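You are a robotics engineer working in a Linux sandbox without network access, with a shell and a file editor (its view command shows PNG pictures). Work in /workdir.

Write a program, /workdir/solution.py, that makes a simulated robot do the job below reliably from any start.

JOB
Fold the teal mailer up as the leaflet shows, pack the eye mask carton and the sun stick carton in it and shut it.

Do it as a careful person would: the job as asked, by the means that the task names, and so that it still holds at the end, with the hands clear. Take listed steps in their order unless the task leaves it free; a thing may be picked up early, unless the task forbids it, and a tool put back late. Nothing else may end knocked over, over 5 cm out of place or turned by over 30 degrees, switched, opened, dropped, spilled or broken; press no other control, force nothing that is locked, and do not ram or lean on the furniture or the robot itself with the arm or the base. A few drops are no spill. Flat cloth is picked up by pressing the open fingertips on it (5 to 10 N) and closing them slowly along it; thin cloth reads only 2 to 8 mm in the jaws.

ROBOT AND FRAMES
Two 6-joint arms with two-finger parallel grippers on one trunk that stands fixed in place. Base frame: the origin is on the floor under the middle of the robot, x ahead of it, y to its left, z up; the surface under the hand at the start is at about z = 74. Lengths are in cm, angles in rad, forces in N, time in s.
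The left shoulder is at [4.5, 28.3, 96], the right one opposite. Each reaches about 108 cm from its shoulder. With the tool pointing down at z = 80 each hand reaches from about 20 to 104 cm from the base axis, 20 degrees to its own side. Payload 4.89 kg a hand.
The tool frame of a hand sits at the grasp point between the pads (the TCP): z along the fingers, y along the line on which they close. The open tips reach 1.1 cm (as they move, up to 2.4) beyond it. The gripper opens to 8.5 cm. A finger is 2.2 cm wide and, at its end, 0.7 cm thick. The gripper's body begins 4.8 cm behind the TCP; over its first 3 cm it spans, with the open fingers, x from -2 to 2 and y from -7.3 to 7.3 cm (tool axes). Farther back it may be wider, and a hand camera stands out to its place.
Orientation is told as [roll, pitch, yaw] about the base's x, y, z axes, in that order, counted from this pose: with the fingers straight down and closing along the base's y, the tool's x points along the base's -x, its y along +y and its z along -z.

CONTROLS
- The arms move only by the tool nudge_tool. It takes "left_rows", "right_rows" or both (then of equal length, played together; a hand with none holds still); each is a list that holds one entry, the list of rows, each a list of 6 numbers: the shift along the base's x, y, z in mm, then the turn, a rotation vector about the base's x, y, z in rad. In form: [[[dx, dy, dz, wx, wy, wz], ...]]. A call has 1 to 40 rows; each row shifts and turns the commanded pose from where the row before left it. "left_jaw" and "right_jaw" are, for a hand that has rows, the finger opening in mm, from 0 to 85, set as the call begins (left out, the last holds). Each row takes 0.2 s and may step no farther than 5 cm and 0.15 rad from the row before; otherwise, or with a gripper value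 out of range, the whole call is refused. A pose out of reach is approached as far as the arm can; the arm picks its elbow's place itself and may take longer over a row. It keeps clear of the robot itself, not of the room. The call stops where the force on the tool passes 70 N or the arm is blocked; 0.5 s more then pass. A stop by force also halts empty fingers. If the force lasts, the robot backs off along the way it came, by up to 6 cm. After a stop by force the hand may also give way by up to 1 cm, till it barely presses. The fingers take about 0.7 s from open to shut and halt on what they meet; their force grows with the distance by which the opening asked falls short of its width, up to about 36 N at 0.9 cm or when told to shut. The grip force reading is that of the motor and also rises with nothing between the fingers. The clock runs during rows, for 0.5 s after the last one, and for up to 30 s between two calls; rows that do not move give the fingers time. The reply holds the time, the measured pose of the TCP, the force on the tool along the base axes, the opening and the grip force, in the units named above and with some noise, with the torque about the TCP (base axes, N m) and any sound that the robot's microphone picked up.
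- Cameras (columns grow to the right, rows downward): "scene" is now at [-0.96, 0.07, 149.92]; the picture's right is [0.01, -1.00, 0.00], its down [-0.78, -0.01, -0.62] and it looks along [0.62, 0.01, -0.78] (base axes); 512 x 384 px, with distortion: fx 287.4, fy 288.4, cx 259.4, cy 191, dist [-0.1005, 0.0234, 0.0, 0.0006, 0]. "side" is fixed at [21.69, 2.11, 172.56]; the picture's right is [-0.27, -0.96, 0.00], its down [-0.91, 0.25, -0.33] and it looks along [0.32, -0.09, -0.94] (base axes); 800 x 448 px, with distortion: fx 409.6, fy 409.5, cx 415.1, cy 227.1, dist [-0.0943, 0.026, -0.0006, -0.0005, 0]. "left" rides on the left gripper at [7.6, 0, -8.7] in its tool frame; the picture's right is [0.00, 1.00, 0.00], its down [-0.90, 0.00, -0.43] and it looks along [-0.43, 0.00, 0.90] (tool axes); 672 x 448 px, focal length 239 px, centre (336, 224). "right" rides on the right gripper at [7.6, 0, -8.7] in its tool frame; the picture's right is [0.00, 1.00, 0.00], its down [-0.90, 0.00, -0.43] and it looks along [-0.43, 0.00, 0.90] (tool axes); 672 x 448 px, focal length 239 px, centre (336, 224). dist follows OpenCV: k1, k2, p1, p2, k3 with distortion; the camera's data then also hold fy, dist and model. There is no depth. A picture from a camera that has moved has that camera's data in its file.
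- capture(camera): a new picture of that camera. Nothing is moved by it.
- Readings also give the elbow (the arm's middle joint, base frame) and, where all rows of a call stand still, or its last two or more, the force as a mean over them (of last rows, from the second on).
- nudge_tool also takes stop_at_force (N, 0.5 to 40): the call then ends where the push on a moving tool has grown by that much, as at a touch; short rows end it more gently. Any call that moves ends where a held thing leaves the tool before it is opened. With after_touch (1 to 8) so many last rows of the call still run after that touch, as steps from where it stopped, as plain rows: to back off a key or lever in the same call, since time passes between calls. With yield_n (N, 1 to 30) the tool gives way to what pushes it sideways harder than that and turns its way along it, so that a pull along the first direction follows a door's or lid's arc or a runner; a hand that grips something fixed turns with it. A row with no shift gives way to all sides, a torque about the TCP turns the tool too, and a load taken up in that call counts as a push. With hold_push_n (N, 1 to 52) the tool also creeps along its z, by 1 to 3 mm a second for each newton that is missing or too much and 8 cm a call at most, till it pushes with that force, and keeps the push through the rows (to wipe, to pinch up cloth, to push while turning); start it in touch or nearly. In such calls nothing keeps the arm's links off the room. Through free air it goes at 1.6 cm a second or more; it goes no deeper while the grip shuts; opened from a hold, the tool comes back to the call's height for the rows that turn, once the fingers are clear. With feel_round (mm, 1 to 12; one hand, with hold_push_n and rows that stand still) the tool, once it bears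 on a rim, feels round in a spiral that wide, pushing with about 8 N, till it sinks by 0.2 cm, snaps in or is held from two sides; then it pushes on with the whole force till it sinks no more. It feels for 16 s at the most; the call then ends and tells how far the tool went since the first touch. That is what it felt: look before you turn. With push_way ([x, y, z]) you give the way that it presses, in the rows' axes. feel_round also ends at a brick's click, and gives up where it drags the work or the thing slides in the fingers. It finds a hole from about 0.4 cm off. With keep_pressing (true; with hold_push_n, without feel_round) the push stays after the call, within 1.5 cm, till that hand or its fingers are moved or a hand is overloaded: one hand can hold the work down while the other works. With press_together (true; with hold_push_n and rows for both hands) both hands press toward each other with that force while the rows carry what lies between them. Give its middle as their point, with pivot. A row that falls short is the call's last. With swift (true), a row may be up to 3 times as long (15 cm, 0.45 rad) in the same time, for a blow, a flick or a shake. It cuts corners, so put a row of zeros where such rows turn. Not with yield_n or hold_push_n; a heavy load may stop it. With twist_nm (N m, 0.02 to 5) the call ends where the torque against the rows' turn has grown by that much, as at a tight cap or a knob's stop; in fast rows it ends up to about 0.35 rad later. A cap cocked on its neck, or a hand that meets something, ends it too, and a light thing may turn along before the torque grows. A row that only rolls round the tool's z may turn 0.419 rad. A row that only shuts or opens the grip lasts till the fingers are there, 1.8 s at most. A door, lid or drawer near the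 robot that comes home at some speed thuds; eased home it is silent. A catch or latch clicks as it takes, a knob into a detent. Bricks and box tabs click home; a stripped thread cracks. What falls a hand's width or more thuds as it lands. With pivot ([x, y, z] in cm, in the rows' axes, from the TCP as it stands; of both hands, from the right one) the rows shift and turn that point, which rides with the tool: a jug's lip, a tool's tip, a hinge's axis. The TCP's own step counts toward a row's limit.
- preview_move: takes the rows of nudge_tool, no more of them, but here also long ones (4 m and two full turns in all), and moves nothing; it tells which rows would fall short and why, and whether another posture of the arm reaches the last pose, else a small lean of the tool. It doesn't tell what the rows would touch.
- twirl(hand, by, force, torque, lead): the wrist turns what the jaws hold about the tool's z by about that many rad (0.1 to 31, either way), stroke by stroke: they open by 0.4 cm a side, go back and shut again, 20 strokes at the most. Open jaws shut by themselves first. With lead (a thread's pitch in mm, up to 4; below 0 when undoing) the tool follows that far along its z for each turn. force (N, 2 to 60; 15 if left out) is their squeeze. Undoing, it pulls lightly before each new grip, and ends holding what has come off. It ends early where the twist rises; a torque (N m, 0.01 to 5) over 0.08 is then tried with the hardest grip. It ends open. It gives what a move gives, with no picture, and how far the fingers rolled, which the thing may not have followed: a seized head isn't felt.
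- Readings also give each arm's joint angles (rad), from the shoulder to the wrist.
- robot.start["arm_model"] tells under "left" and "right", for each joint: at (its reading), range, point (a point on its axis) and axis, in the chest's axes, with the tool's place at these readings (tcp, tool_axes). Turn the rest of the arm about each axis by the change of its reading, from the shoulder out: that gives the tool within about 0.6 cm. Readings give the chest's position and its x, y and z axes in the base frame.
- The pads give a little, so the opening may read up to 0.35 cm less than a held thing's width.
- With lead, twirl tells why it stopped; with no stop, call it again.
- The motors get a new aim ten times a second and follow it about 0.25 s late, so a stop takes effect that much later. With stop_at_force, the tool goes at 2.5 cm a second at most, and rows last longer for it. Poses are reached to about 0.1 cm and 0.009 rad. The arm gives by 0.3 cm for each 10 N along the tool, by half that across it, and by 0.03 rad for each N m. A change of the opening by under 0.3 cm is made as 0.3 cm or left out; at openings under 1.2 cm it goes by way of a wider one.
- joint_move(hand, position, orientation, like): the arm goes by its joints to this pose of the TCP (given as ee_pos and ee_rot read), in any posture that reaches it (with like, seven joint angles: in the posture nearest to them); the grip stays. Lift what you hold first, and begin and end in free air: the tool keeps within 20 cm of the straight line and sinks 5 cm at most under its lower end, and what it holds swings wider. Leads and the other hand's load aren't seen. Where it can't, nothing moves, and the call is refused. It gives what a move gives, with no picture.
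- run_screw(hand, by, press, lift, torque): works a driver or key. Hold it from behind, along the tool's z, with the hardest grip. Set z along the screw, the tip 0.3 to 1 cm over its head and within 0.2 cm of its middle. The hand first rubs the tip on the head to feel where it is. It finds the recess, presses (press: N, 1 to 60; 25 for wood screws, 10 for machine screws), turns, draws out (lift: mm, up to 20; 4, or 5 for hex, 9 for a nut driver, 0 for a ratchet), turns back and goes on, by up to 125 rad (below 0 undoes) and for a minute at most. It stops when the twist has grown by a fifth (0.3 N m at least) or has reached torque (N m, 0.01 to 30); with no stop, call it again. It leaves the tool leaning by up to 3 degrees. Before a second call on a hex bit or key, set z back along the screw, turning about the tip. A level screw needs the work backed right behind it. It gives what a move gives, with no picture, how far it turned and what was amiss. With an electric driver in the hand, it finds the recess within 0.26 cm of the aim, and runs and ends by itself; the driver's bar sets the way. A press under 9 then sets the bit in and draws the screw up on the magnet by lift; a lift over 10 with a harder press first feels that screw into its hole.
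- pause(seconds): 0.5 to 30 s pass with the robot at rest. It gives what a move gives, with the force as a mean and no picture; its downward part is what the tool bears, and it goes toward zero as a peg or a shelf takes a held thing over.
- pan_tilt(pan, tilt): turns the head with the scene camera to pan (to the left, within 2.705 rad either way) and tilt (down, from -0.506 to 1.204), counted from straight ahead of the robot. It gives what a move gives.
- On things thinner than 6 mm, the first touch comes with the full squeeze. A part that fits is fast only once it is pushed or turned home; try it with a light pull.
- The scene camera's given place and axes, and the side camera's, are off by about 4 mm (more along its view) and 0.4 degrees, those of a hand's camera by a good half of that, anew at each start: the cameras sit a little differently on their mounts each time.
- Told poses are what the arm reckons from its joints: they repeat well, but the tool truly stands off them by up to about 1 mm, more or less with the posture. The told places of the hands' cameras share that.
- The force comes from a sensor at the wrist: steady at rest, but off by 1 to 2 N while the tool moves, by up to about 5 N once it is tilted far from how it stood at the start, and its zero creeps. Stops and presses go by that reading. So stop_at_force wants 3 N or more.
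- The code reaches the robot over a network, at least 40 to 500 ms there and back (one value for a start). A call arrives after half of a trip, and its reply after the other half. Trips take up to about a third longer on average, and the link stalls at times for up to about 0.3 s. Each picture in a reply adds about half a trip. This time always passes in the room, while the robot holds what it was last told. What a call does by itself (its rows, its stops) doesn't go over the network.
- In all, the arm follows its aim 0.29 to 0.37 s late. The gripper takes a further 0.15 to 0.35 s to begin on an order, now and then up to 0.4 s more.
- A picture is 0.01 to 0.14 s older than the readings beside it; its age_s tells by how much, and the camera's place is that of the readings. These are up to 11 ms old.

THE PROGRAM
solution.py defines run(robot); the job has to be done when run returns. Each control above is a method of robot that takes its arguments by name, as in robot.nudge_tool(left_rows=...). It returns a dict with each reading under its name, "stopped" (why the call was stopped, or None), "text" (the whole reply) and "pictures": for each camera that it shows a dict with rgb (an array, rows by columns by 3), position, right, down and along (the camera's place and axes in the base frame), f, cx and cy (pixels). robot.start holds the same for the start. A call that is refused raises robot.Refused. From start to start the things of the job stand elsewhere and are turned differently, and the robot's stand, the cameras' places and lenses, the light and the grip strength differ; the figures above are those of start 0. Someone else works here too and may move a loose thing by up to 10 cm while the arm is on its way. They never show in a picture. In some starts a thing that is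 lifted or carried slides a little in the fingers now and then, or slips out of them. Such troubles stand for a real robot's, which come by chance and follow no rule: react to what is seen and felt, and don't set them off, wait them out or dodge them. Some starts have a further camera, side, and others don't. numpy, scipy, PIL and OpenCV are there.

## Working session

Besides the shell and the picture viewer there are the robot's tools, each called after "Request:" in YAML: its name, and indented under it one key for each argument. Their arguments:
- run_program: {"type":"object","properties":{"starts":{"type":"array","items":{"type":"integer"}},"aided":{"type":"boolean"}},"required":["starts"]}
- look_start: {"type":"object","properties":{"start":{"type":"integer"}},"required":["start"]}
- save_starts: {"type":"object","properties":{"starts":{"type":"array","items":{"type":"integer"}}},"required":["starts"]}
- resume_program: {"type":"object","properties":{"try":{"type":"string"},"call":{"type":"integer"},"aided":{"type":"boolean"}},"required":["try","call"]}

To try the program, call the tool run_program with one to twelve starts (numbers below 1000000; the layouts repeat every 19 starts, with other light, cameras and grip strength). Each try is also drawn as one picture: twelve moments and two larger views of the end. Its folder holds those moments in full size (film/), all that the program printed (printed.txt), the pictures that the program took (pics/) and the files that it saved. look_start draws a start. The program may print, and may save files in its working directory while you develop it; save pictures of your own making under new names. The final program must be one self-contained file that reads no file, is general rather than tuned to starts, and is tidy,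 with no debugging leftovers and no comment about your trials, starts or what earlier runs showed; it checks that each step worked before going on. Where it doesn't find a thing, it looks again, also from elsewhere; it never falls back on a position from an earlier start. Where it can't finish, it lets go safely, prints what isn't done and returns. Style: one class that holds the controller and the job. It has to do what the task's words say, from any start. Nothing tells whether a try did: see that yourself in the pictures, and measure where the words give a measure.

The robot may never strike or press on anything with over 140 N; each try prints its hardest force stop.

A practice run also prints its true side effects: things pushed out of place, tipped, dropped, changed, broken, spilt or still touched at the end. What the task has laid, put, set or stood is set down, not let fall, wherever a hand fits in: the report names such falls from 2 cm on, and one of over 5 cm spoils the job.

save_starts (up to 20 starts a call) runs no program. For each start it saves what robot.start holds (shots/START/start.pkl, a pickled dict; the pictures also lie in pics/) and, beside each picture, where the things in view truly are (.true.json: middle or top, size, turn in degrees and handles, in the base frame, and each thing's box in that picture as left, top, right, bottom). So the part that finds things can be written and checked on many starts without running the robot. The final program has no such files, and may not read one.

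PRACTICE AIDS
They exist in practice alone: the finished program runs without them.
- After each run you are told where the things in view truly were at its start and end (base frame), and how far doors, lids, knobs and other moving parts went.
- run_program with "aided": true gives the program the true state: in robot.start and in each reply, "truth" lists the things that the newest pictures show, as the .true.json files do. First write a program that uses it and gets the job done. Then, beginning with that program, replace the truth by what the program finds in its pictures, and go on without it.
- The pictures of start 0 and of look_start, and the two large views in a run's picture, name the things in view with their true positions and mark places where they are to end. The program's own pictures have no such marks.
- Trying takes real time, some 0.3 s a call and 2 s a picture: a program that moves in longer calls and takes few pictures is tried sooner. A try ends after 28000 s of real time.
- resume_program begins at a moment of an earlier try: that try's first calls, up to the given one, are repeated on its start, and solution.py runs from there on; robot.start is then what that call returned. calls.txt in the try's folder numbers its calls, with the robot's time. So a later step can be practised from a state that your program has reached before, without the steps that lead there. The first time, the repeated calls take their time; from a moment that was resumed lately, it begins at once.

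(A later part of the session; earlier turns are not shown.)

```bash
cd /workdir && cat p1.py && cat p4.py
```

```text
"""Folds the flat teal mailer as the leaflet shows, packs both cartons in it and shuts it.

Lengths are in cm and angles in degrees. Most places are told in the mailer's own frame: the origin
is on the table under the middle of its floor, X points to its right and Y towards its lid. Hands
and sides are numbered -1 (left) and 1 (right).
"""
import contextlib
import math
import re

import cv2
import numpy as np
from scipy.linalg import block_diag
from scipy.ndimage import map_coordinates
from scipy.optimize import least_squares
from scipy.spatial.transform import Rotation

X, Y, Z = np.eye(3)
HANDS = {-1: 'left', 1: 'right'}
DOWN = np.diag([-1., 1., -1.])      # the tool's axes at zero roll, pitch and yaw
TIP = 2.4                           # how far the shut fingertips reach beyond the TCP
CELL = .5                           # the table map's grid ...
GRID = np.stack(np.meshgrid(np.arange(10, 135, CELL), np.arange(-95, 95, CELL), indexing='ij'), -1)

# Panel: its parent, a point on its crease, the crease's axis and its outline in the flat blank.
# A panel of the right side has a mirror image on the left; one in the middle is told by its half.
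MIDDLE_PANELS = {
    'floor': (None, (0, 0), X, [(9.3, -4.9), (9.3, 4.9)]),
    'front': ('floor', (0, -4.9), -X, [(9, -10.82), (9, -4.9)]),
    'back': ('floor', (0, 4.9), X, [(9, 4.9), (9, 10.82)]),
    'lid': ('back', (0, 10.82), X, [(8.2, 10.82), (8.2, 20.27)]),
    'tuck': ('lid', (0, 20.27), X, [(7.8, 20.27), (7.8, 23.5), (7.2, 24.9), (5.8, 25.52)])}
SIDE_PANELS = {
    'front ear': ('front', (8.98, 0), -Y, [(9, -5.3), (13.5, -5.3), (13.5, -9), (11, -10.6), (9, -10.6)]),
    'back ear': ('back', (8.98, 0), -Y, [(9, 5.3), (13.5, 5.3), (13.5, 9), (11, 10.6), (9, 10.6)]),
    'outer wall': ('floor', (9.32, 0), -Y, [(9.32, -5.05), (15.23, -5.05), (15.23, 5.05), (9.32, 5.05)]),
    'wall top': ('outer wall', (15.23, 0), -Y, [(15.23, -4.65), (15.9, -4.65), (15.9, 4.65), (15.23, 4.65)]),
    'inner wall': ('wall top', (15.9, 0), -Y, [(15.9, -4.6), (21.62, -4.35), (21.62, 4.35), (15.9, 4.6)]),
    'wing': ('lid', (8.2, 0), -Y, [(8.2, 11.15), (10, 11.65), (12, 13.5), (13.2, 15.2), (13.2, 17.5),
                                   (11.5, 18.8), (8.2, 19.7)])}
CORNER = np.array([13.5, 5.05, 0])      # the inner corner between a side wall and an ear
INSET = 1.5                             # the floor's middle lies this far from the table's edge for folding
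RUN_UP = 7                              # the length of the last push to that place
# Carton: its colour, length and width. Both are 1.8 high; they are packed in this order.
CARTONS = {'eye mask carton': ('green', 11.5, 5.2), 'sun stick carton': ('orange', 9.5, 3.)}


def sin(angle):
    return math.sin(math.radians(angle))


def cos(angle):
    return math.cos(math.radians(angle))


def wrap(angle, period=360):
    return (angle + period / 2) % period - period / 2


def unit(vector):
    return np.asarray(vector, float) / np.linalg.norm(vector)


def turn(axis, angle):
    return cv2.Rodrigues(unit(axis) * math.radians(angle))[0]


def blend(a, b, share):
    return Rotation.from_rotvec(Rotation.from_matrix(b @ a.T).as_rotvec() * share).as_matrix() @ a


def lean(tilt, toward, camera):
    """A tool whose wrist leans by tilt toward one azimuth (0 is +X, 90 is +Y), its camera at another."""
    return turn([-sin(toward), cos(toward), 0], tilt) @ turn(Z, camera + 180) @ DOWN


def side(k, azimuth):
    """An azimuth of the right side, mirrored for the left."""
    return azimuth if k > 0 else 180 - azimuth


def bulge(tool, normal):
    """How far the shut fingertips stand out from their middle along a normal."""
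    return 1.1 * abs(tool[:, 0] @ normal) + .7 * abs(tool[:, 1] @ normal)


def touching(point, tool, normal=Z, gap=0.):
    """The pose in which the shut fingertips touch a face at a point."""
    return np.array(point, float) + normal * (bulge(tool, normal) + gap), tool


def opened(point, tool, width):
    """The pose that has a point midway between the fingertips of open jaws, which reach less far."""
    return np.array(point, float) + tool[:, 2] * (5.72 - math.sqrt(5.75 ** 2 - (width / 2 - .55) ** 2)), tool


def levering(edge, normal, tool, depth, gap=0.):
    """The pose in which the shut fingers bear on a flap's face, reaching by depth past its edge."""
    fingers = tool[:, 2]
    across = fingers @ normal
    if across > 0:
        return touching(edge + fingers * depth, tool, unit(normal - fingers * across), .15 + gap)
    return touching(edge + unit(fingers - normal * across) * depth, tool, normal, .15 + gap)


def panels(folds):
    """The mailer's panels as polygons in its frame, folded by the angles given under their names."""
    flat = {name: (parent, point, axis, half + [(-x, y) for x, y in half[::-1]])
            for name, (parent, point, axis, half) in MIDDLE_PANELS.items()}
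    for k, hand in HANDS.items():
        for name, (parent, point, axis, outline) in SIDE_PANELS.items():
            flat[f'{hand} {name}'] = (parent if parent in MIDDLE_PANELS else f'{hand} {parent}',
                                      (k * point[0], 0), k * axis, [(k * x, y) for x, y in outline])
    frames, polygons = {None: (np.eye(3), .15 * Z)}, []
    for name, (parent, point, axis, outline) in flat.items():
        axes, origin = frames[parent]
        folded = axes @ turn(axis, folds.get(name, 0))
        origin = origin + (axes - folded)[:, :2] @ point
        frames[name] = folded, origin
        polygons.append(origin + np.array(outline) @ folded[:, :2].T)
    return polygons


def along_outline(polygon, spacing):
    """Points along a polygon's edges, as weights of its corners."""
    corners = np.eye(len(polygon))
    return np.vstack([np.linspace(corners[i - 1], corners[i], endpoint=False,
                                  num=math.ceil(np.linalg.norm(polygon[i] - polygon[i - 1]) / spacing))
                      for i in range(len(polygon))])


def placed(points, poses):
    """Points of the mailer's frame in the base frame, for poses (x, y, table height, yaw)."""
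    poses = np.asarray(poses, float)[..., None, :]
    c, s = np.cos(np.radians(poses[..., 3])), np.sin(np.radians(poses[..., 3]))
    x, y, z = np.asarray(points, float).T
    return poses[..., :3] + np.stack([c * x - s * y, s * x + c * y, z + 0 * c], -1)


def distance_to(mask):
    return cv2.distanceTransform((~mask).astype(np.uint8), cv2.DIST_L2, cv2.DIST_MASK_PRECISE)


def sample(image, pixels, outside=0):
    """An image's values at (column, row) places."""
    column, row = np.moveaxis(np.rint(pixels).astype(int), -1, 0)
    inside = (column >= 0) & (column < image.shape[1]) & (row >= 0) & (row < image.shape[0])
    return np.where(inside, image[row * inside, column * inside], outside)


def on_map(layer, points):
    """A layer of the table map at places in the base frame."""
    return sample(layer, (np.asarray(points)[..., 1::-1] - GRID[0, 0, ::-1]) / CELL)


class MailerPacker:
    def __init__(self, robot):
        self.robot = robot
        self.reading = robot.start
        self.aim = {k: self.measured(k) for k in HANDS}
        self.pose = np.array([0, 0, 74., -90])      # the mailer: x, y, table height, yaw
        self.folds = {}                             # its creases' angles
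        self.wood = {k: np.array([.22, -.26]) for k in HANDS}
        self.camera_error = {k: np.zeros(3) for k in HANDS}
        self.edge = self.table = self.clutter = None
        self.cartons = {}                           # where each was last seen: x, y, yaw
        self.carrying = None
        self.clicks = 0

    # ---- Moving ----

    def measured(self, k):
        hand = HANDS[k]
        return (np.array(self.reading[hand + '_ee_pos'], float),
                Rotation.from_euler('xyz', self.reading[hand + '_ee_rot']).as_matrix() @ DOWN)

    def to_base(self, tip, tool):
        """The TCP's pose for a pose of the shut fingertips in the mailer's frame."""
        axes = turn(Z, self.pose[3])
        return self.pose[:3] + axes @ (np.array(tip, float) - tool[:, 2] * TIP), axes @ tool

    def to_mailer(self, tcp, tool):
        axes = turn(Z, self.pose[3])
        return axes.T @ (tcp + tool[:, 2] * TIP - self.pose[:3]), axes.T @ tool

    def width(self, k):
        return self.reading[HANDS[k] + '_width']

    def load(self, k):
        """The force with which this hand presses down."""
        return self.reading[HANDS[k] + '_force'][2]

    @staticmethod
    def coordinates(k, tcp, tool):
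        """A pose as its place, its lean and its roll, the roll within the range of this wrist."""
        tilt = np.cross(-Z, tool[:, 2]) / np.sinc(math.acos(np.clip(-tool[2, 2], -1, 1)) / math.pi)
        camera = cv2.Rodrigues(-tilt)[0] @ tool[:, 0]
        roll = 20 * k + wrap(math.degrees(math.atan2(-camera[1], -camera[0])) - 20 * k)
        return np.r_[tcp, tilt, math.radians(roll)]

    def rows(self, paths, step, swing):
        """Each hand's poses row by row along its path, and the number of the leg that each row is on."""
        poses, legs = {k: [self.aim[k]] for k in paths}, []
        for leg in range(max(map(len, paths.values()))):
            ends = {k: (self.coordinates(k, *poses[k][-1]), self.coordinates(k, *path[min(leg, len(path) - 1)]))
                    for k, path in paths.items()}
            count = math.ceil(max(max(np.linalg.norm((b - a)[:3]) / step, 1.05 * np.linalg.norm((b - a)[3:]) / swing, 1)
                                  for a, b in ends.values()))
            legs += [leg] * count
            for k, (a, b) in ends.items():
                poses[k] += [(q[:3], cv2.Rodrigues(q[3:6])[0] @ turn(Z, math.degrees(q[6])) @ DOWN)
                             for q in np.linspace(a, b, count + 1)[1:]]
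        return poses, legs

    def move(self, paths, jaws=None, step=4.5, swing=.13):
        """Leads the hands together through their lists of TCP poses, by step cm or swing rad a row."""
        poses, legs = self.rows(paths, step, swing)
        for first in range(0, len(legs), 40):
            order = {HANDS[k] + '_jaw': 10 * width for k, width in (jaws or {}).items()}
            for k, path in poses.items():
                order[HANDS[k] + '_rows'] = [[
                    np.r_[10 * (b[0] - a[0]), Rotation.from_matrix(b[1] @ a[1].T).as_rotvec()].tolist()
                    for a, b in zip(path[first:], path[first + 1:first + 41])]]
            self.reading = self.robot.nudge_tool(**order)
            text, stop = self.reading['text'], self.reading['stopped']
            self.clicks += 'click' in text
            short = [k for k in paths if f'{HANDS[k]} hand out of reach' in text]
            if not stop and not short:
                self.aim.update({k: path[:first + 41][-1] for k, path in poses.items()})
                continue
            rest = {k: [self.aim[k]] for k in HANDS if stop}
            self.aim.update({k: self.measured(k) for k in (HANDS if stop else paths)})
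            if stop and ('held thing' not in stop or self.carrying):
                raise RuntimeError(stop)
            # A flap that slides off open fingers is reported as lost, too. A pose out of reach is left out.
            leg = legs[first + int(re.search(r'row (\d+)', stop or text)[1]) - 1]
            for k, path in paths.items():
                rest[k] = path[leg + 1:] or [self.aim[k]] if k in short else path[leg:] or path[-1:]
            if any(leg + 1 < len(path) or k not in short for k, path in paths.items()):
                self.move(rest, jaws, step, swing)
            return

    def go(self, k, *path, jaw=None, **pace):
        """Leads one hand through fingertip poses in the mailer's frame."""
        self.move({k: [self.to_base(*pose) for pose in path]}, None if jaw is None else {k: jaw}, **pace)

    def go_both(self, left, right, jaws=None, **pace):
        self.move({k: [self.to_base(*pose) for pose in path] for k, path in ((-1, left), (1, right))}, jaws, **pace)

    def here(self, k):
        return self.to_mailer(*self.aim[k])

    def shift(self, k, *steps, **pace):
        tip, tool = self.here(k)
        self.go(k, *[(tip + offset, tool) for offset in np.cumsum(steps, axis=0)], **pace)

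    def jaw(self, k, width):
        self.move({k: [self.aim[k]] * 4}, {k: width})

    def wait(self, seconds):
        self.reading = self.robot.pause(seconds=seconds)

    def withdraw(self, places):
        """Lifts the hands straight up, then takes them to these places (x, y, height above the table)."""
        paths = {}
        for k, (x, y, height) in places.items():
            tcp, tool = self.aim[k]
            paths[k] = [(np.r_[tcp[:2], max(tcp[2], self.pose[2] + 16)], tool),
                        (np.array([x, y, self.pose[2] + height]), DOWN)]
        self.move(paths, {k: 0 for k in places})

    # ---- Folding. Card springs back by about half, so each crease is bent far past its place. ----

    @staticmethod
    def behind_wall(e, angle, x, radius, tool, depth, gap=0.):
        """Fingers on the outside of the back (e = 1) or front (e = -1) wall, raised by angle."""
        point = np.array([x, e * (4.9 + radius * cos(angle)), .15 + radius * sin(angle)])
        return levering(point, np.array([0, e * sin(angle), -cos(angle)]), tool, depth, gap)

    def raise_back_wall(self):
        """The left hand rocks the blank over the table's edge, so that the right gets under the lid."""
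        holder, lifter, edge, width = lean(18, 180, 0), lean(50, 25, 205), -self.inset(self.pose), 6.6

        def rock(angle, height):
            axes = turn(X, angle)
            return opened(edge * Y + axes @ (-1, 1.1, .64 + height), axes @ holder, width)

        def lift(angle, x=7.7, radius=18):
            return self.behind_wall(1, angle, x, radius, lifter, 3.2)

        under = lift(25, radius=18.3)[0]
        self.go_both([((-8, edge, 12), holder), rock(0, 1.5)],
                     [((14, 22.3, 14), lean(10, 0, 230)), (under + (6, 2.5, 0), lifter)], {-1: width, 1: 0})
        self.go_both([rock(0, -.5), rock(20, -.5)], [(under + (5, 2, -2), lifter)], step=.7, swing=.07)
        self.go(1, (under - 2 * Z, lifter), (under, lifter), step=2)
        self.go(-1, rock(10, -.5), rock(-1, -.52), step=.5, swing=.06)
        self.go(1, *map(lift, (30, 40, 50, 60, 67, 74)), step=3)
        self.wait(3)
        self.go(1, *map(lift, (60, 45, 28)), lift(28, 17, 20), step=3)
        self.shift(-1, 3.5 * Z)

    def raise_front_wall(self):
        """The front wall overhangs the table, so the right hand gets under it from the front."""
        holder, lifter = lean(25, 170, 260), lean(26, 270, 360)

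        def lift(angle, gap=0.):
            return self.behind_wall(-1, angle, 2.5, 5.92, lifter, np.interp(angle, (90, 140), (1.7, 1.3)), gap)

        self.go_both([touching((-9, 0, 12), holder), touching((-2.5, 2.3, 1.5), holder)],
                     [((14, -10, 16), lifter), ((2.5, -12.7, 3), lifter)], {-1: 0, 1: 0})
        self.go_both([touching((-2.5, 2.3, -1.1), holder)], [((2.5, -11.7, -1.3), lifter)], step=2)
< truncated lines 312-356 >
...pushers[e], 0)

        way_in = [((-k * 18, -3, 14), holder), ((-k * 6, -.5, 11), holder), touching((-k * 3, .6, 1.5), holder)]
        self.go(-k, *way_in, jaw=0)
        self.go(-k, touching((-k * 3, .6, -1), holder), step=1)
        for e in (1, -1):
            start, tool = push(e, 0, 1.5)
            self.go(k, (start + (k * 9, 0, 7), tool), (start + (k * 4, 0, .5), tool), (start, tool), jaw=0)
            self.go(k, *[push(e, angle) for angle in range(0, 141, 20)], push(e, 140, -.7), step=1.2)
            self.wait(4)
            self.go(k, *[push(e, angle) for angle in (115, 90, 65)], (push(e, 65)[0] + (k * 4, 0, 2), tool), step=2)
        if k > 0:
            for e in (-1, 1):
                self.go(k, nudge(e, 90, 6), nudge(e, 66, 6), nudge(e, 66))
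                self.go(k, nudge(e, 87.5 - e), nudge(e, 87.5 - e), nudge(e, 72), nudge(e, 72, 6), step=1.2)
        self.shift(k, (k * 4, 0, 5))
        self.go(-k, *way_in[::-1])

    def pinch(self, k, y, z, tilt):
        """Comes down astride the ears or the rolled wall of one side and shuts the jaws on them."""
        tip, tool = np.array([k * 8.98, y, z]), lean(tilt, 270, 270)
        self.go(k, opened(tip - 10 * tool[:, 2] + k * X, tool, 3.2), opened(tip - 5.5 * tool[:, 2], tool, 3.2), jaw=3.2)
        self.go(k, opened(tip, tool, 3.2), step=2.5)
        if self.load(k) > 12:
            raise RuntimeError(f'the {HANDS[k]} side is not where the jaws expect it')
        self.jaw(k, 0)
        self.go(k, (tip, tool))

    def grip_side(self, k):
        """Holds the box down by a rolled wall."""
        self.pinch(k, -1.6, 3, 15)
        self.shift(k, -.25 * Z)

    def stand_walls_up(self):
        """Holds the front and back walls upright by their left ears, pinched together and pushed down."""
        def height():
            return self.to_mailer(*self.measured(-1))[0][2]

        for _ in range(3):
            self.pinch(-1, .1, 1.7, 6)
            for _ in range(4):
                if height() > 1 and self.load(-1) < 36:
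                    self.shift(-1, max(-1, .7 - height()) * Z, step=.3)
            self.shift(-1, (height() - .45 - self.here(-1)[0][2]) * Z)
            seen = self.locate([self.view(1)], {**self.folds, 'front': 88, 'back': 88}, ['front', 'back'], 0, 0)
            if seen and min(self.folds['front'], self.folds['back']) > 85.5:
                return
            self.jaw(-1, 3.2)
        raise RuntimeError('the front and back walls could not be held upright')

    def release_side(self, k):
        self.jaw(k, 3)
        tip, tool = self.here(k)
        self.shift(k, tool[:, 2] * (8.5 - tip[2]) / tool[2, 2], (k * 9, -1, 4))

    def roll_side(self, k):
        """Raises a side wall, rolls it in over the ears and presses it home till its tab clicks."""
        lifter = lean(35, side(k, 0), side(k, 180))

        def lift(angle, gap=0.):
            edge = np.array([k * (9.32 + 12.3 * cos(angle)), -3.5, .15 + 12.3 * sin(angle)])
            return levering(edge, np.array([k * sin(angle), 0, -cos(angle)]), lifter, np.interp(angle, (0, 30), (1.3, 2.3)), gap)

        def inner_finger(x, z, tilt, width=4):
            tool = turn(X, 5) @ lean(tilt, side(k, 0), 270)
            return opened(np.array([k * x, -.3, z]) + tool[:, 1] * np.sign(tool[0, 1]) * k * (width / 2 + .35), tool, width)

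        def push(angle, off=1.1, width=4):
            return inner_finger(9.32 + 10.3 * cos(angle) + off * sin(angle), .15 + 10.3 * sin(angle) - off * cos(angle), 32, width)

        start, upright, clicks = lift(0, .3)[0], lean(5, 270, 270), self.clicks
        self.go(k, (start + (k * 3, 0, 9), lifter), (start + (k * 2.2, 0, 0), lifter), jaw=0)
        self.go(k, (start, lifter), *map(lift, range(10, 61, 10)), step=1.5)
        self.go(k, push(72, 1.2, 0))
        self.go(k, push(75), push(75), push(80), push(88, .7), step=1, jaw=4)
        self.go(k, inner_finger(8.4, 9.8, 32), inner_finger(7.1, 8.8, 32), inner_finger(6.4, 7.6, 30), inner_finger(5.9, 6, 16), step=1)
        for overdrive in (.55, .75, .9):
            self.go(k, inner_finger(5.7, 3.8, 0), inner_finger(5.8, 1.9, 0), step=.8)
            for width in (2.6, 1.6, .7):
                self.go(k, *[opened((k * (9.4 - width / 2), -.3, 1.9), upright, width)] * 5, jaw=width)
            self.shift(k, -.7 * Z, step=.3)
            self.jaw(k, 3)
            self.go(k, ((k * 9, -.8, 8), upright))
            self.go(k, *[((k * 9, -.8, 7.2), upright)] * 2, jaw=0)
            self.go(k, ((k * 9, -.8, 6.3 - overdrive), upright), step=.5)
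            self.go(k, ((k * 9, -.8, 8.5), upright))
            if self.clicks > clicks:
                return
            self.go(k, *[inner_finger(5.9, 8, 0)] * 3, jaw=4)
        raise RuntimeError(f'the {HANDS[k]} wall did not click home')

    def roll_sides(self):
        self.stand_walls_up()
        self.roll_side(1)
        self.grip_side(1)
        self.release_side(-1)
        self.roll_side(-1)
        self.shift(-1, (-9, 0, 3))
        slide = self.pose[1] * X + np.clip(62 - self.pose[0], 5.2, 8) * Y       # wholly onto the table, within reach
        self.shift(1, slide + .1 * Z, -.1 * Z, step=1.5)
        self.pose[:3] = placed([slide], self.pose)[0]
        self.release_side(1)

    def fold_wing(self, k):
        """Pushes a wing round with the rear finger, then pinches it nearly flat to the lid."""
        tool, width = lean(62, side(k, 0), side(k, 180)), 5

        def push(angle, gap=0.):
            turned = turn(Z, k * np.interp(angle, (0, 80), (45, 0))) @ tool
            normal, rear = np.array([k * sin(angle), cos(angle), 0]), turned[:, 1] * np.sign(turned[1, 1])
            point = np.array([k * (8.2 + 3.6 * cos(angle)), 5 - 3.6 * sin(angle) - .3 * cos(angle), 9.3])
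            stand_off = 1.1 * abs(turned[:, 0] @ normal) + .35 * abs(rear @ normal) + .15 + gap
            return opened(point + normal * stand_off + rear * (width / 2 + .35), turned, width)

        start, pinch = push(0, 2), [opened((k * 5, 4.4, 9.3), tool, 1.3)] * 4
        self.go(k, (start[0] + (k * 10, -6, 5), tool), (start[0] + (k * 7, 0, 1), tool), start, jaw=width)
        self.go(k, *map(push, (0, 20, 40, 60, 80, 100, 115)), opened((k * 5, 4.4, 9.3), tool, width), step=1.3)
        self.go(k, *pinch, jaw=1.3)
        self.wait(6)
        self.go(k, *pinch, *map(push, (115, 95, 70)), (push(70)[0] + (k * 5, 0, 2), tool), jaw=width, step=1.5)
        self.go(k, ((k * 17, -3, 14), lean(15, 270, 270)))

    @staticmethod
    def on_lid(lid, along, tuck=0., out=0.):
        """The point that lies along the lid from its hinge, and from there out along the tuck flap."""
        return (0, 4.95, 6.07) + turn(X, lid) @ Z * along + turn(X, lid + tuck) @ Z * out

    def fold_tuck(self):
        """Pinches the tuck flap and bends it forward, and by it the lid back, out of the way of packing."""
        tool = lean(20, 0, 0)

        def grip(lid, tuck, out=3.2):
            return self.on_lid(lid, 9.45, tuck, out) + 2.5 * X, turn(X, lid + tuck) @ tool

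        self.go(1, ((17, 0, 24), tool), opened(*grip(-1, 0, 8), 4), jaw=4)
        self.go(1, opened(*grip(-1, 0), 4), step=2.5)
        self.jaw(1, 0)
        self.go(1, *[grip(-7 * i, 10.8 * i) for i in range(1, 11)], *[grip(-70 + 8.25 * i, 108 - 12 * i) for i in range(1, 5)])
        self.jaw(1, 4)
        self.go(1, opened(*grip(-37, 60, 9), 4), ((17, 3, 26), lean(0, 0, 315)))

    def fold_lid_flaps(self):
        for k in HANDS:
            self.grip_side(-k)
            self.fold_wing(k)
            if k > 0:
                self.fold_tuck()
            self.release_side(-k)

    def fold(self, action, creases):
        """Does a fold till the pictures show it. Each crease has its angle, then any limits to check."""
        expected = {name: angles[0] for name, angles in creases.items()}
        limits = {name: angles[1:] for name, angles in creases.items() if angles[1:]}
        for _ in range(2):
            before = self.folds
            if 'left outer wall' not in before:
                self.make_room([self.pose])
            action()
            views = self.look_at_mailer()
            if not self.locate(views, {**before, **expected}, limits) and not self.locate(views, before, limits):
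                break
            if all(low < self.folds[name] < high for name, (low, high) in limits.items()) \
                    and not any(self.lies_flat(views, name) for name in expected if name not in limits):
                return
        raise RuntimeError('the fold does not look as it should')

    # ---- Packing and shutting ----

    def is_packed(self, name, views):
        """Whether the carton shows inside the box, near its middle."""
        colour, length, width = CARTONS[name]
        points = placed([(x, y, 3) for x in np.linspace(-7, 7, 29) for y in np.linspace(-4, 4, 17)], self.pose)
        return max(sample(view[colour], self.project(view, points)).sum() for view in views) / 4 > .25 * length * width

    def pack(self, name, height):
        """Carries a carton in over a side wall, in front of the wing, and sets it down at this height."""
        width = CARTONS[name][2]
        for _ in range(4):
            k = self.pick_up(name)
            tcp, tool = self.aim[k]
            lifted = self.to_mailer(tcp + 2.2 * Z, tool)[0]

            def at(x, y, bottom):
                return self.to_base(*opened((x, y, bottom + .8), lean(0, 0, side(k, 0)), width))

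            way_in = [at(k * 19, -3.3, 2.2), at(k * 17, -3.3, 7.2), at(0, -3.3, 7.2), at(0, -.3, 7.2)]
            path = [(tcp + 2.2 * Z, tool), at(k * max(19, k * lifted[0]), lifted[1], 2.2), *way_in]
            if self.carry(name, k, path, step=3) and self.carry(name, k, [at(0, -.3, height)], step=1):
                self.carrying = None
                self.jaw(k, width + .3)
                self.move({k: way_in[:0:-1]})
            views = self.look_at_mailer()
            if not self.locate(views, self.folds, ['lid']):
                break
            if self.is_packed(name, views):
                return
            self.seek_carton(name)
        raise RuntimeError(f'the {name} could not be put in')

    def shut_lid(self):
        """The left hand bears on its side wall; the right, astride lid and tuck flap, steers the flap in."""
        holder, upright, width = lean(38, 180, 270), lean(0, 0, 0), 4.2

        def outside(lid, along, tuck=0., out=0.):
            return self.on_lid(lid, along, tuck, out) + turn(X, lid + tuck) @ Y * .15 - X

        def finger(point, tilt, offset):
            return opened(point + turn(X, -tilt) @ Y * offset, turn(X, -tilt) @ upright, width)

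        def steer(lid, tuck, tilt=0):
            """The front fingertip bears on the flap, with its outer edge at first and then with its inner."""
            point = outside(lid, 9.45, tuck, np.interp(tuck, (75, 105), (3.7, 3.2)))
            return finger(point, -tilt, width / 2 + np.interp(lid + tuck, (70, 110), (.7, 0)))

        def press(lid, tilt):
            return finger(outside(lid, 5.6), tilt, -width / 2)

        rest = np.array([-8.65, -1.5, 6.62])
        self.go(-1, (rest + (-6, -2, 5), holder), (rest + 1.2 * Z, holder), jaw=0)
        self.go(-1, (rest - Z, holder), step=.6)
        start, tool = steer(self.folds['lid'] - 10, 45)
        self.go(1, ((16, 8, 28), upright), (start + (0, 1, 7), tool), (start + Y, tool), jaw=width)
        self.go(1, steer(-25, 50), steer(-10, 57), steer(5, 62), steer(20, 68), steer(32, 74), step=1.5)
        self.go(1, steer(39, 84), steer(43, 98, 2), steer(46, 109, 7), steer(54, 110, 15), steer(60, 110, 21),
                steer(65, 108, 25), press(66, 0), press(72, 22), step=.7)
        self.shift(-1, (-.5, 0, 2.5), (-8, -2, 5))
        self.go(1, press(98, 20), step=.4)
        self.wait(3)
        self.shift(1, 1.5 * Z, 3 * Z, step=1)
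        self.go(1, *[((0, -3, 8), upright)] * 2, jaw=0)
        self.go(1, ((0, -3, 5.6), upright), step=.5)
        self.wait(4)
        self.shift(1, 2 * Z, 6 * Z, step=1.5)

    # ---- The job ----

    def let_go(self):
        """Sets down what is carried, opens any pinch and lifts both hands clear."""
        self.aim = {k: self.measured(k) for k in HANDS}
        k, self.carrying = self.carrying, None
        if k:
            down = [[0, 0, -5, 0, 0, 0]] * 30
            self.reading = self.robot.nudge_tool(**{HANDS[k] + '_rows': [down]}, stop_at_force=7)
            self.aim = {k: self.measured(k) for k in HANDS}
        for k in HANDS:
            self.jaw(k, min(8.5, self.width(k) + 1))
            tcp, tool = self.aim[k]
            self.move({k: [(tcp - 8 * tool[:, 2] + 2 * Z, tool), (np.r_[tcp[:2] - 8 * tool[:2, 2], self.pose[2] + 32], tool)]})

    def steps(self):
        def both(**angles):
            return {f'{hand} {name.replace("_", " ")}': angle for hand in HANDS.values() for name, angle in angles.items()}

        def fold(action, creases):
            return lambda: self.fold(action, creases)

        ear, square = (85,), (90,)
        left_ears = {'front': (75, 60, 100), 'back': (75, 60, 100), 'left front ear': ear, 'left back ear': ear}
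        right_ears = {'front': (81, 74, 100), 'back': (81, 74, 100), 'right front ear': ear, 'right back ear': ear}
        box = both(front_ear=square, back_ear=square, outer_wall=square, wall_top=square, inner_wall=square)
        return [
            ("put the blank at the table's edge", self.place_blank),
            ('raise the back wall', fold(self.raise_back_wall, dict(back=(27, 18, 60), lid=(0, -12, 12)))),
            ('crease the front and back walls', fold(self.raise_walls, dict(front=(83, 72, 105), back=(82, 72, 105)))),
            ('fold the left ears in', fold(lambda: self.fold_ears(-1), left_ears)),
            ('fold the right ears in', fold(lambda: self.fold_ears(1), right_ears)),
            ('roll the side walls in', fold(self.roll_sides, dict(front=(90, 78, 102), back=(90, 78, 102), **box))),
            ('fold the wings and the tuck flap', fold(self.fold_lid_flaps, dict(
                lid=(-29, -55, -12), tuck=(50, 30, 80), **both(wing=(99, 75, 130))))),
            ('pack the eye mask carton', lambda: self.pack('eye mask carton', 1.3)),
            ('pack the sun stick carton', lambda: self.pack('sun stick carton', 2.15)),
            ('shut the lid', fold(self.shut_lid, dict(lid=(91, 77, 105), tuck=(88, 70, 110))))]

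    def run(self):
        steps = self.steps()
        try:
            while steps:
                steps[0][1]()
                steps.pop(0)
            print('The mailer is folded, packed and shut.')
        except (RuntimeError, self.robot.Refused) as trouble:
            print(f'Stopped: {trouble}. Not done:', '; '.join(name for name, _ in steps))
            with contextlib.suppress(RuntimeError, self.robot.Refused):
                self.let_go()


def run(robot):
    MailerPacker(robot).run()
```

```bash
cd /workdir && sed -n 30,95p p4.py
```

```text
    def raise_front_wall(self):
        """The front wall overhangs the table, so the right hand gets under it from the front."""
        holder, lifter = lean(25, 170, 260), lean(26, 270, 360)

        def lift(angle, gap=0.):
            return self.behind_wall(-1, angle, 2.5, 5.92, lifter, np.interp(angle, (90, 140), (1.7, 1.3)), gap)

        self.go_both([touching((-9, 0, 12), holder), touching((-2.5, 2.3, 1.5), holder)],
                     [((14, -10, 16), lifter), ((2.5, -12.7, 3), lifter)], {-1: 0, 1: 0})
        self.go_both([touching((-2.5, 2.3, -1.1), holder)], [((2.5, -11.7, -1.3), lifter)], step=2)
        self.go(1, lift(0, .3), *map(lift, range(10, 141, 10)), lift(140, -.5), step=1.5)
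        self.wait(6)
        self.go(1, *map(lift, (120, 95, 65)), ((8, -10, 9), lifter), step=2)
        self.shift(-1, 9 * Z)

    def bend_back_wall(self):
        """Bends the half-raised back wall over the floor, while the left hand holds the side flap down."""
        holder, lifter, pusher = lean(20, 180, 180), lean(50, 25, 205), lean(20, 50, 250)
        low = np.clip(self.folds['back'] - 4, 19, 30)

        def lift(angle, x=7.7, radius=18):
            return self.behind_wall(1, angle, x, radius, lifter, 3.2)

        def push(angle, x, radius, share, depth, gap=0.):
            return self.behind_wall(1, angle, x, radius, blend(lifter, pusher, share), depth, gap)

        self.go_both([((-14, 1.6, 9), holder), opened((-16.5, 1.6, 5), holder, 4.6), opened((-16.5, 1.6, 1.5), holder, 4.6)],
                     [((24, 5, 18), lean(10, 0, 250)), lift(low, 17, 20)], {-1: 4.6, 1: 0})
        self.go(-1, opened((-16.5, 1.6, -.35), holder, 4.6), step=.6)
        self.go(1, lift(low), step=2.5)
        self.go(1, *map(lift, range(40, 111, 10)), push(122, 6, 15, .4, 2), push(130, 3, 10, .8, 1),
                push(135, 0, 6, 1, .5), push(140, -1, 5.5, 1, .5, -.3), step=3)
        self.wait(6)
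        self.go(1, push(130, 3, 10, .8, 1), push(115, 6, 15, .5, 2), *map(lift, (100, 85, 72)), lift(72, 19, 20), step=3)
        self.shift(-1, 11 * Z)

    def raise_walls(self):
        if self.folds.get('front', 0) < 70:
            self.raise_front_wall()
        self.bend_back_wall()

    def fold_ears(self, k):
        """Bends both ears of one side inward, while the other hand presses on the floor.

        That opens the walls a little, so each is nudged back: the front one itself, the back one by the wing."""
        holder, pushers = lean(14, side(-k, -22), side(-k, -45)), {1: lean(50, side(k, 0), 270), -1: lean(50, side(k, 15), 270)}

        def push(e, angle, gap=0.):
            up, inward = np.array([0, e * cos(83), sin(83)]), np.array([0, -e * sin(83), cos(83)])
            point = (k * 8.98, e * 4.9, .15) + 1.8 * up + 3 * (k * X * cos(angle) + inward * sin(angle))
            return touching(point, pushers[e], k * X * sin(angle) - inward * cos(angle), .15 + gap)

        def nudge(e, angle, out=0.):
            x, radius = (10.5, 11) if e > 0 else (8, 4.3)
            return self.behind_wall(e, angle, k * (x + out), radius, pushers[e], 0)

        way_in = [((-k * 18, -3, 14), holder), ((-k * 6, -.5, 11), holder), touching((-k * 3, .6, 1.5), holder)]
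        self.go(-k, *way_in, jaw=0)
        self.go(-k, touching((-k * 3, .6, -1), holder), step=1)
        for e in (1, -1):
            start, tool = push(e, 0, 1.5)
            self.go(k, (start + (k * 9, 0, 7), tool), (start + (k * 4, 0, .5), tool), (start, tool), jaw=0)
            self.go(k, *[push(e, angle) for angle in range(0, 141, 20)], push(e, 140, -.7), step=1.2)
            self.wait(4)
            self.go(k, *[push(e, angle) for angle in (115, 90, 65)], (push(e, 65)[0] + (k * 4, 0, 2), tool), step=2)
```

```bash
cd /workdir && cat p2.py
```

```text
    # ---- Seeing ----

    def view(self, k):
        """A picture of this hand's camera, its pixels sorted by their hue beside the table's."""
        picture = self.robot.capture(camera=HANDS[k])['pictures'][HANDS[k]]
        rgb = cv2.GaussianBlur(picture['rgb'].astype(np.float32), (0, 0), .7) + 4
        hue, light = np.log(rgb[..., ::2] / rgb[..., 1:2]), rgb[..., 1]
        warm = (hue[..., 0] > .08) & (hue[..., 1] < -.12) & (light > 55)
        if warm.mean() > .03:
            self.wood[k] = np.median(hue[warm], axis=0)
        red, blue = np.moveaxis(hue - self.wood[k], -1, 0)
        teal = (red < -.58) & (blue > .1) & (blue < .45) & (light > 26)
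        teal |= (red < -.34) & (blue > .07) & (light > 26) & (distance_to(teal) < 2.5)       # its blurred border
        hidden = ~teal & (light < 58)       # the grippers are black
        lit = ~teal & ~hidden
        return dict(eye=picture['position'] + self.camera_error[k], focus=picture['f'],
                    axes=np.array([picture['right'], picture['down'], picture['along']]),
                    centre=np.array([picture['cx'], picture['cy']]), teal=teal, hidden=hidden, black=~teal & (light < 34),
                    wood=lit & (np.hypot(red, blue) < .11),
                    green=lit & (red < -.27) & (red > -.56) & (red + blue < -.12),
                    orange=lit & (red > -.2) & (blue < -.14),
                    white=lit & (light > 185) & (red < -.13) & (blue > .06))

    def views(self):
        return [self.view(k) for k in HANDS]

    @staticmethod
    def project(view, points):
        seen = (points - view['eye']) @ view['axes'].T
        return view['centre'] + view['focus'] * seen[..., :2] / np.maximum(seen[..., 2:], 1)

    @staticmethod
    def unproject(view, pixels, z):
        rays = np.c_[(pixels - view['centre']) / view['focus'], np.ones(len(pixels))] @ view['axes']
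        return view['eye'] + rays * (z - view['eye'][2]) / np.minimum(rays[:, 2:], -.05)

    def map_table(self, views):
        """Maps the table's top and the things on it, and finds its front edge."""
        ground = np.dstack([GRID, np.full(GRID.shape[:2], self.pose[2])])
        pixels = [self.project(view, ground) for view in views]
        wood, teal = (np.any([sample(view[kind], at) for view, at in zip(views, pixels)], axis=0)
                      for kind in ('wood', 'teal'))
        wood = cv2.morphologyEx(wood.astype(np.uint8), cv2.MORPH_OPEN, np.ones((5, 5)))
        count, labels, stats, _ = cv2.connectedComponentsWithStats(wood | teal)
        if count < 2 or stats[1:, 4].max() * CELL ** 2 < 2000:
            return False
        wood *= labels == 1 + stats[1:, 4].argmax()
        self.table = cv2.fillConvexPoly(0 * wood, cv2.convexHull(cv2.findNonZero(wood)), 1) > 0
        self.clutter = self.table & (wood == 0)
        self.edge = np.array([np.median(GRID[wood.argmax(axis=0)[wood.any(axis=0)], 0, 0]), 0])
        return self.find_edge(views, 8)

    def find_edge(self, views, within):
        """Fits the table's front edge as (x at y = 0, slope). The pictures' tops face the robot."""
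        points = []
        for view in views:
            rows, columns = view['wood'].argmax(axis=0), np.arange(view['wood'].shape[1])
            clear = (rows > 3) & (distance_to(view['teal'])[rows, columns] > 6)
            points.append(self.unproject(view, np.c_[columns, rows - 1][clear], self.pose[2]))
        x, y, _ = np.vstack(points).T
        near = abs(x - self.edge[0] - self.edge[1] * y) < within
        if near.sum() < 200:
            return False
        self.edge = least_squares(lambda line: (line[0] + line[1] * y - x)[near], self.edge,
                                  loss='cauchy', f_scale=.3).x
        return True

    def find_carton(self, name, views):
        """A carton's place on the table as x, y and the yaw of its length, from the view nearest to it."""
        colour, length, width = CARTONS[name]
        found = []
        for view in views:
            coloured = cv2.morphologyEx(view[colour].astype(np.uint8), cv2.MORPH_OPEN, np.ones((3, 3))) > 0
            height = view['eye'][2] - self.pose[2]
            band = view['white'] & (distance_to(coloured) < 2 * view['focus'] / height)
            body = cv2.morphologyEx((coloured | band).astype(np.uint8), cv2.MORPH_CLOSE, np.ones((5, 5)))
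            in_sight = distance_to(np.pad(view['black'][1:-1, 1:-1], 1, constant_values=True)) > 3
            for contour in cv2.findContours(body, cv2.RETR_EXTERNAL, cv2.CHAIN_APPROX_NONE)[0]:
                outline = self.unproject(view, contour[:, 0], self.pose[2] + .9)[:, :2]
                middle, (long, short), yaw = cv2.minAreaRect(outline.astype(np.float32))
                if long < short:
                    long, short, yaw = short, long, yaw + 90
                slant = np.linalg.norm(middle - view['eye'][:2]) / height
                whole = np.mean(sample(in_sight, contour[:, 0])) > .9
                if whole and slant < 1.4 and on_map(self.table, middle) \
                        and -1 < long - length < 1.2 + 2 * slant and -1.3 < short - width < 1.2 + 2 * slant:
                    found.append((slant, *middle, yaw))
        if found:
            self.cartons[name] = np.array(min(found)[1:])
        return bool(found)

    def search_mailer(self, views, folds, span, spin):
        """The rough pose, within span cm and spin degrees of the last, that covers most teal."""
        offsets, yaws = np.arange(-span, span + 1, 2.5), np.arange(-spin, spin + 1, 10)
        poses = self.pose + np.stack(np.meshgrid(offsets, offsets, [0], yaws), -1).reshape(-1, 4)
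        poses = poses[on_map(self.table, poses) > 0]
        points = np.vstack([np.vstack([p.mean(axis=0), .3 * p.mean(axis=0) + .7 * along_outline(p, 6) @ p])
                            for p in panels(folds)])
        score = sum(sample(2 * view['teal'] + view['hidden'] - 1, self.project(view, placed(points, poses))).sum(1)
                    for view in views)
        return poses[score.argmax()]

    def silhouette(self, view, pose, folds):
        shape = np.zeros(view['teal'].shape, np.uint8)
        for polygon in panels(folds):
            cv2.fillPoly(shape, [np.rint(self.project(view, placed(polygon, pose))).astype(np.int32)], 1)
        return cv2.morphologyEx(shape, cv2.MORPH_CLOSE, np.ones((7, 7))) > 0

    def lies_flat(self, views, crease):
        """Whether teal shows where it could only be if this crease were not folded."""
        seen = np.concatenate([view['teal'][self.silhouette(view, self.pose, {**self.folds, crease: 0})
                                            & (distance_to(self.silhouette(view, self.pose, self.folds)) > 3)]
                               for view in views])
        return seen.sum() > 15 + .5 * len(seen)

    def fit_mailer(self, views, pose, folds, loose=()):
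        """Fits the mailer's outline to the teal. Gives the pose, the folds and the share that misfits."""
        def unpack(values):
            return np.r_[values[:2], pose[2], values[2]], {**folds, **dict(zip(loose, values[3:]))}

        def outline(values):
            where, angles = unpack(values)
            return placed(weights @ np.vstack(panels(angles)), where)

        def misfit(values):
            points = outline(values)
            gaps = [map_coordinates(gap, self.project(view, points[use]).T[::-1], order=1, mode='nearest')
                    * ((points[use] - view['eye']) @ view['axes'][2]) / view['focus']
                    for view, gap, use in zip(views, distances, used)]
            return np.concatenate([*gaps, (values - first)[3:] / 200])

        weights = block_diag(*[along_outline(p, .7) for p in panels({})])
        distances = [distance_to(view['teal']) - distance_to(~view['teal'] & ~view['hidden']) for view in views]
        first = values = np.array([*pose[[0, 1, 3]], *(folds.get(name, 0) for name in loose)], float)
        for scale in (2, 1, .5, .25, .15):
            used = []
            for view in views:
                rim = (distance_to(~self.silhouette(view, *unpack(values))) < 2.1) & (distance_to(view['hidden']) > 2)
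                used.append(sample(rim, self.project(view, outline(values))) > 0)
            if sum(map(np.sum, used)) < 40:
                return pose, folds, 1.
            values = least_squares(misfit, values, loss='cauchy', f_scale=scale, diff_step=1e-4, max_nfev=12).x
        return *unpack(values), np.mean(abs(misfit(values)) > 1.1)

    def locate(self, views, folds, loose=(), span=12, spin=30):
        """Updates the mailer's pose and the loose creases' angles if it is seen to be folded about like this."""
        fit = self.fit_mailer(views, self.pose, folds, loose)
        if fit[2] > .12:
            found = self.fit_mailer(views, self.search_mailer(views, folds, span, spin), folds, loose)
            fit = min(fit, found, key=lambda result: result[2])
        if fit[2] < .25:
            self.pose, self.folds = fit[:2]
        return fit[2] < .25

    def look_over_table(self):
        """Yields the views of both hands from one place after another, high over the table."""
        for x, y in ((58, 24), (70, 14), (48, 42)):
            self.withdraw({k: (x, -k * y, 44) for k in HANDS})
            yield self.views()

    def look_at_mailer(self):
        self.withdraw({k: (self.pose[0] + 5.5 + 2 * k, self.pose[1] - 17 * k, 30) for k in HANDS})
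        views = self.views()
        for name in CARTONS:
            self.find_carton(name, views)
        return views

    def survey(self):
        """Finds the table, the flat blank and the cartons; all else on the table is clutter."""
        for views in self.look_over_table():
            if not self.map_table(views):
                continue
            self.pose[:2] = GRID[self.table].mean(axis=0)
            if self.locate(views, {}, (), 55, 180) and all([self.find_carton(name, views) for name in CARTONS]):
                own = self.sweep([self.pose]) | np.any([self.carton_gap(name, GRID) < 1.5 for name in CARTONS], axis=0)
                clutter = self.clutter & (distance_to(own) * CELL > 1.5) & (distance_to(~self.table) * CELL > 2)
                self.clutter = cv2.morphologyEx(clutter.astype(np.uint8), cv2.MORPH_OPEN, np.ones((3, 3))) > 0
                return
        raise RuntimeError('the table, the flat mailer and both cartons could not be found')
```

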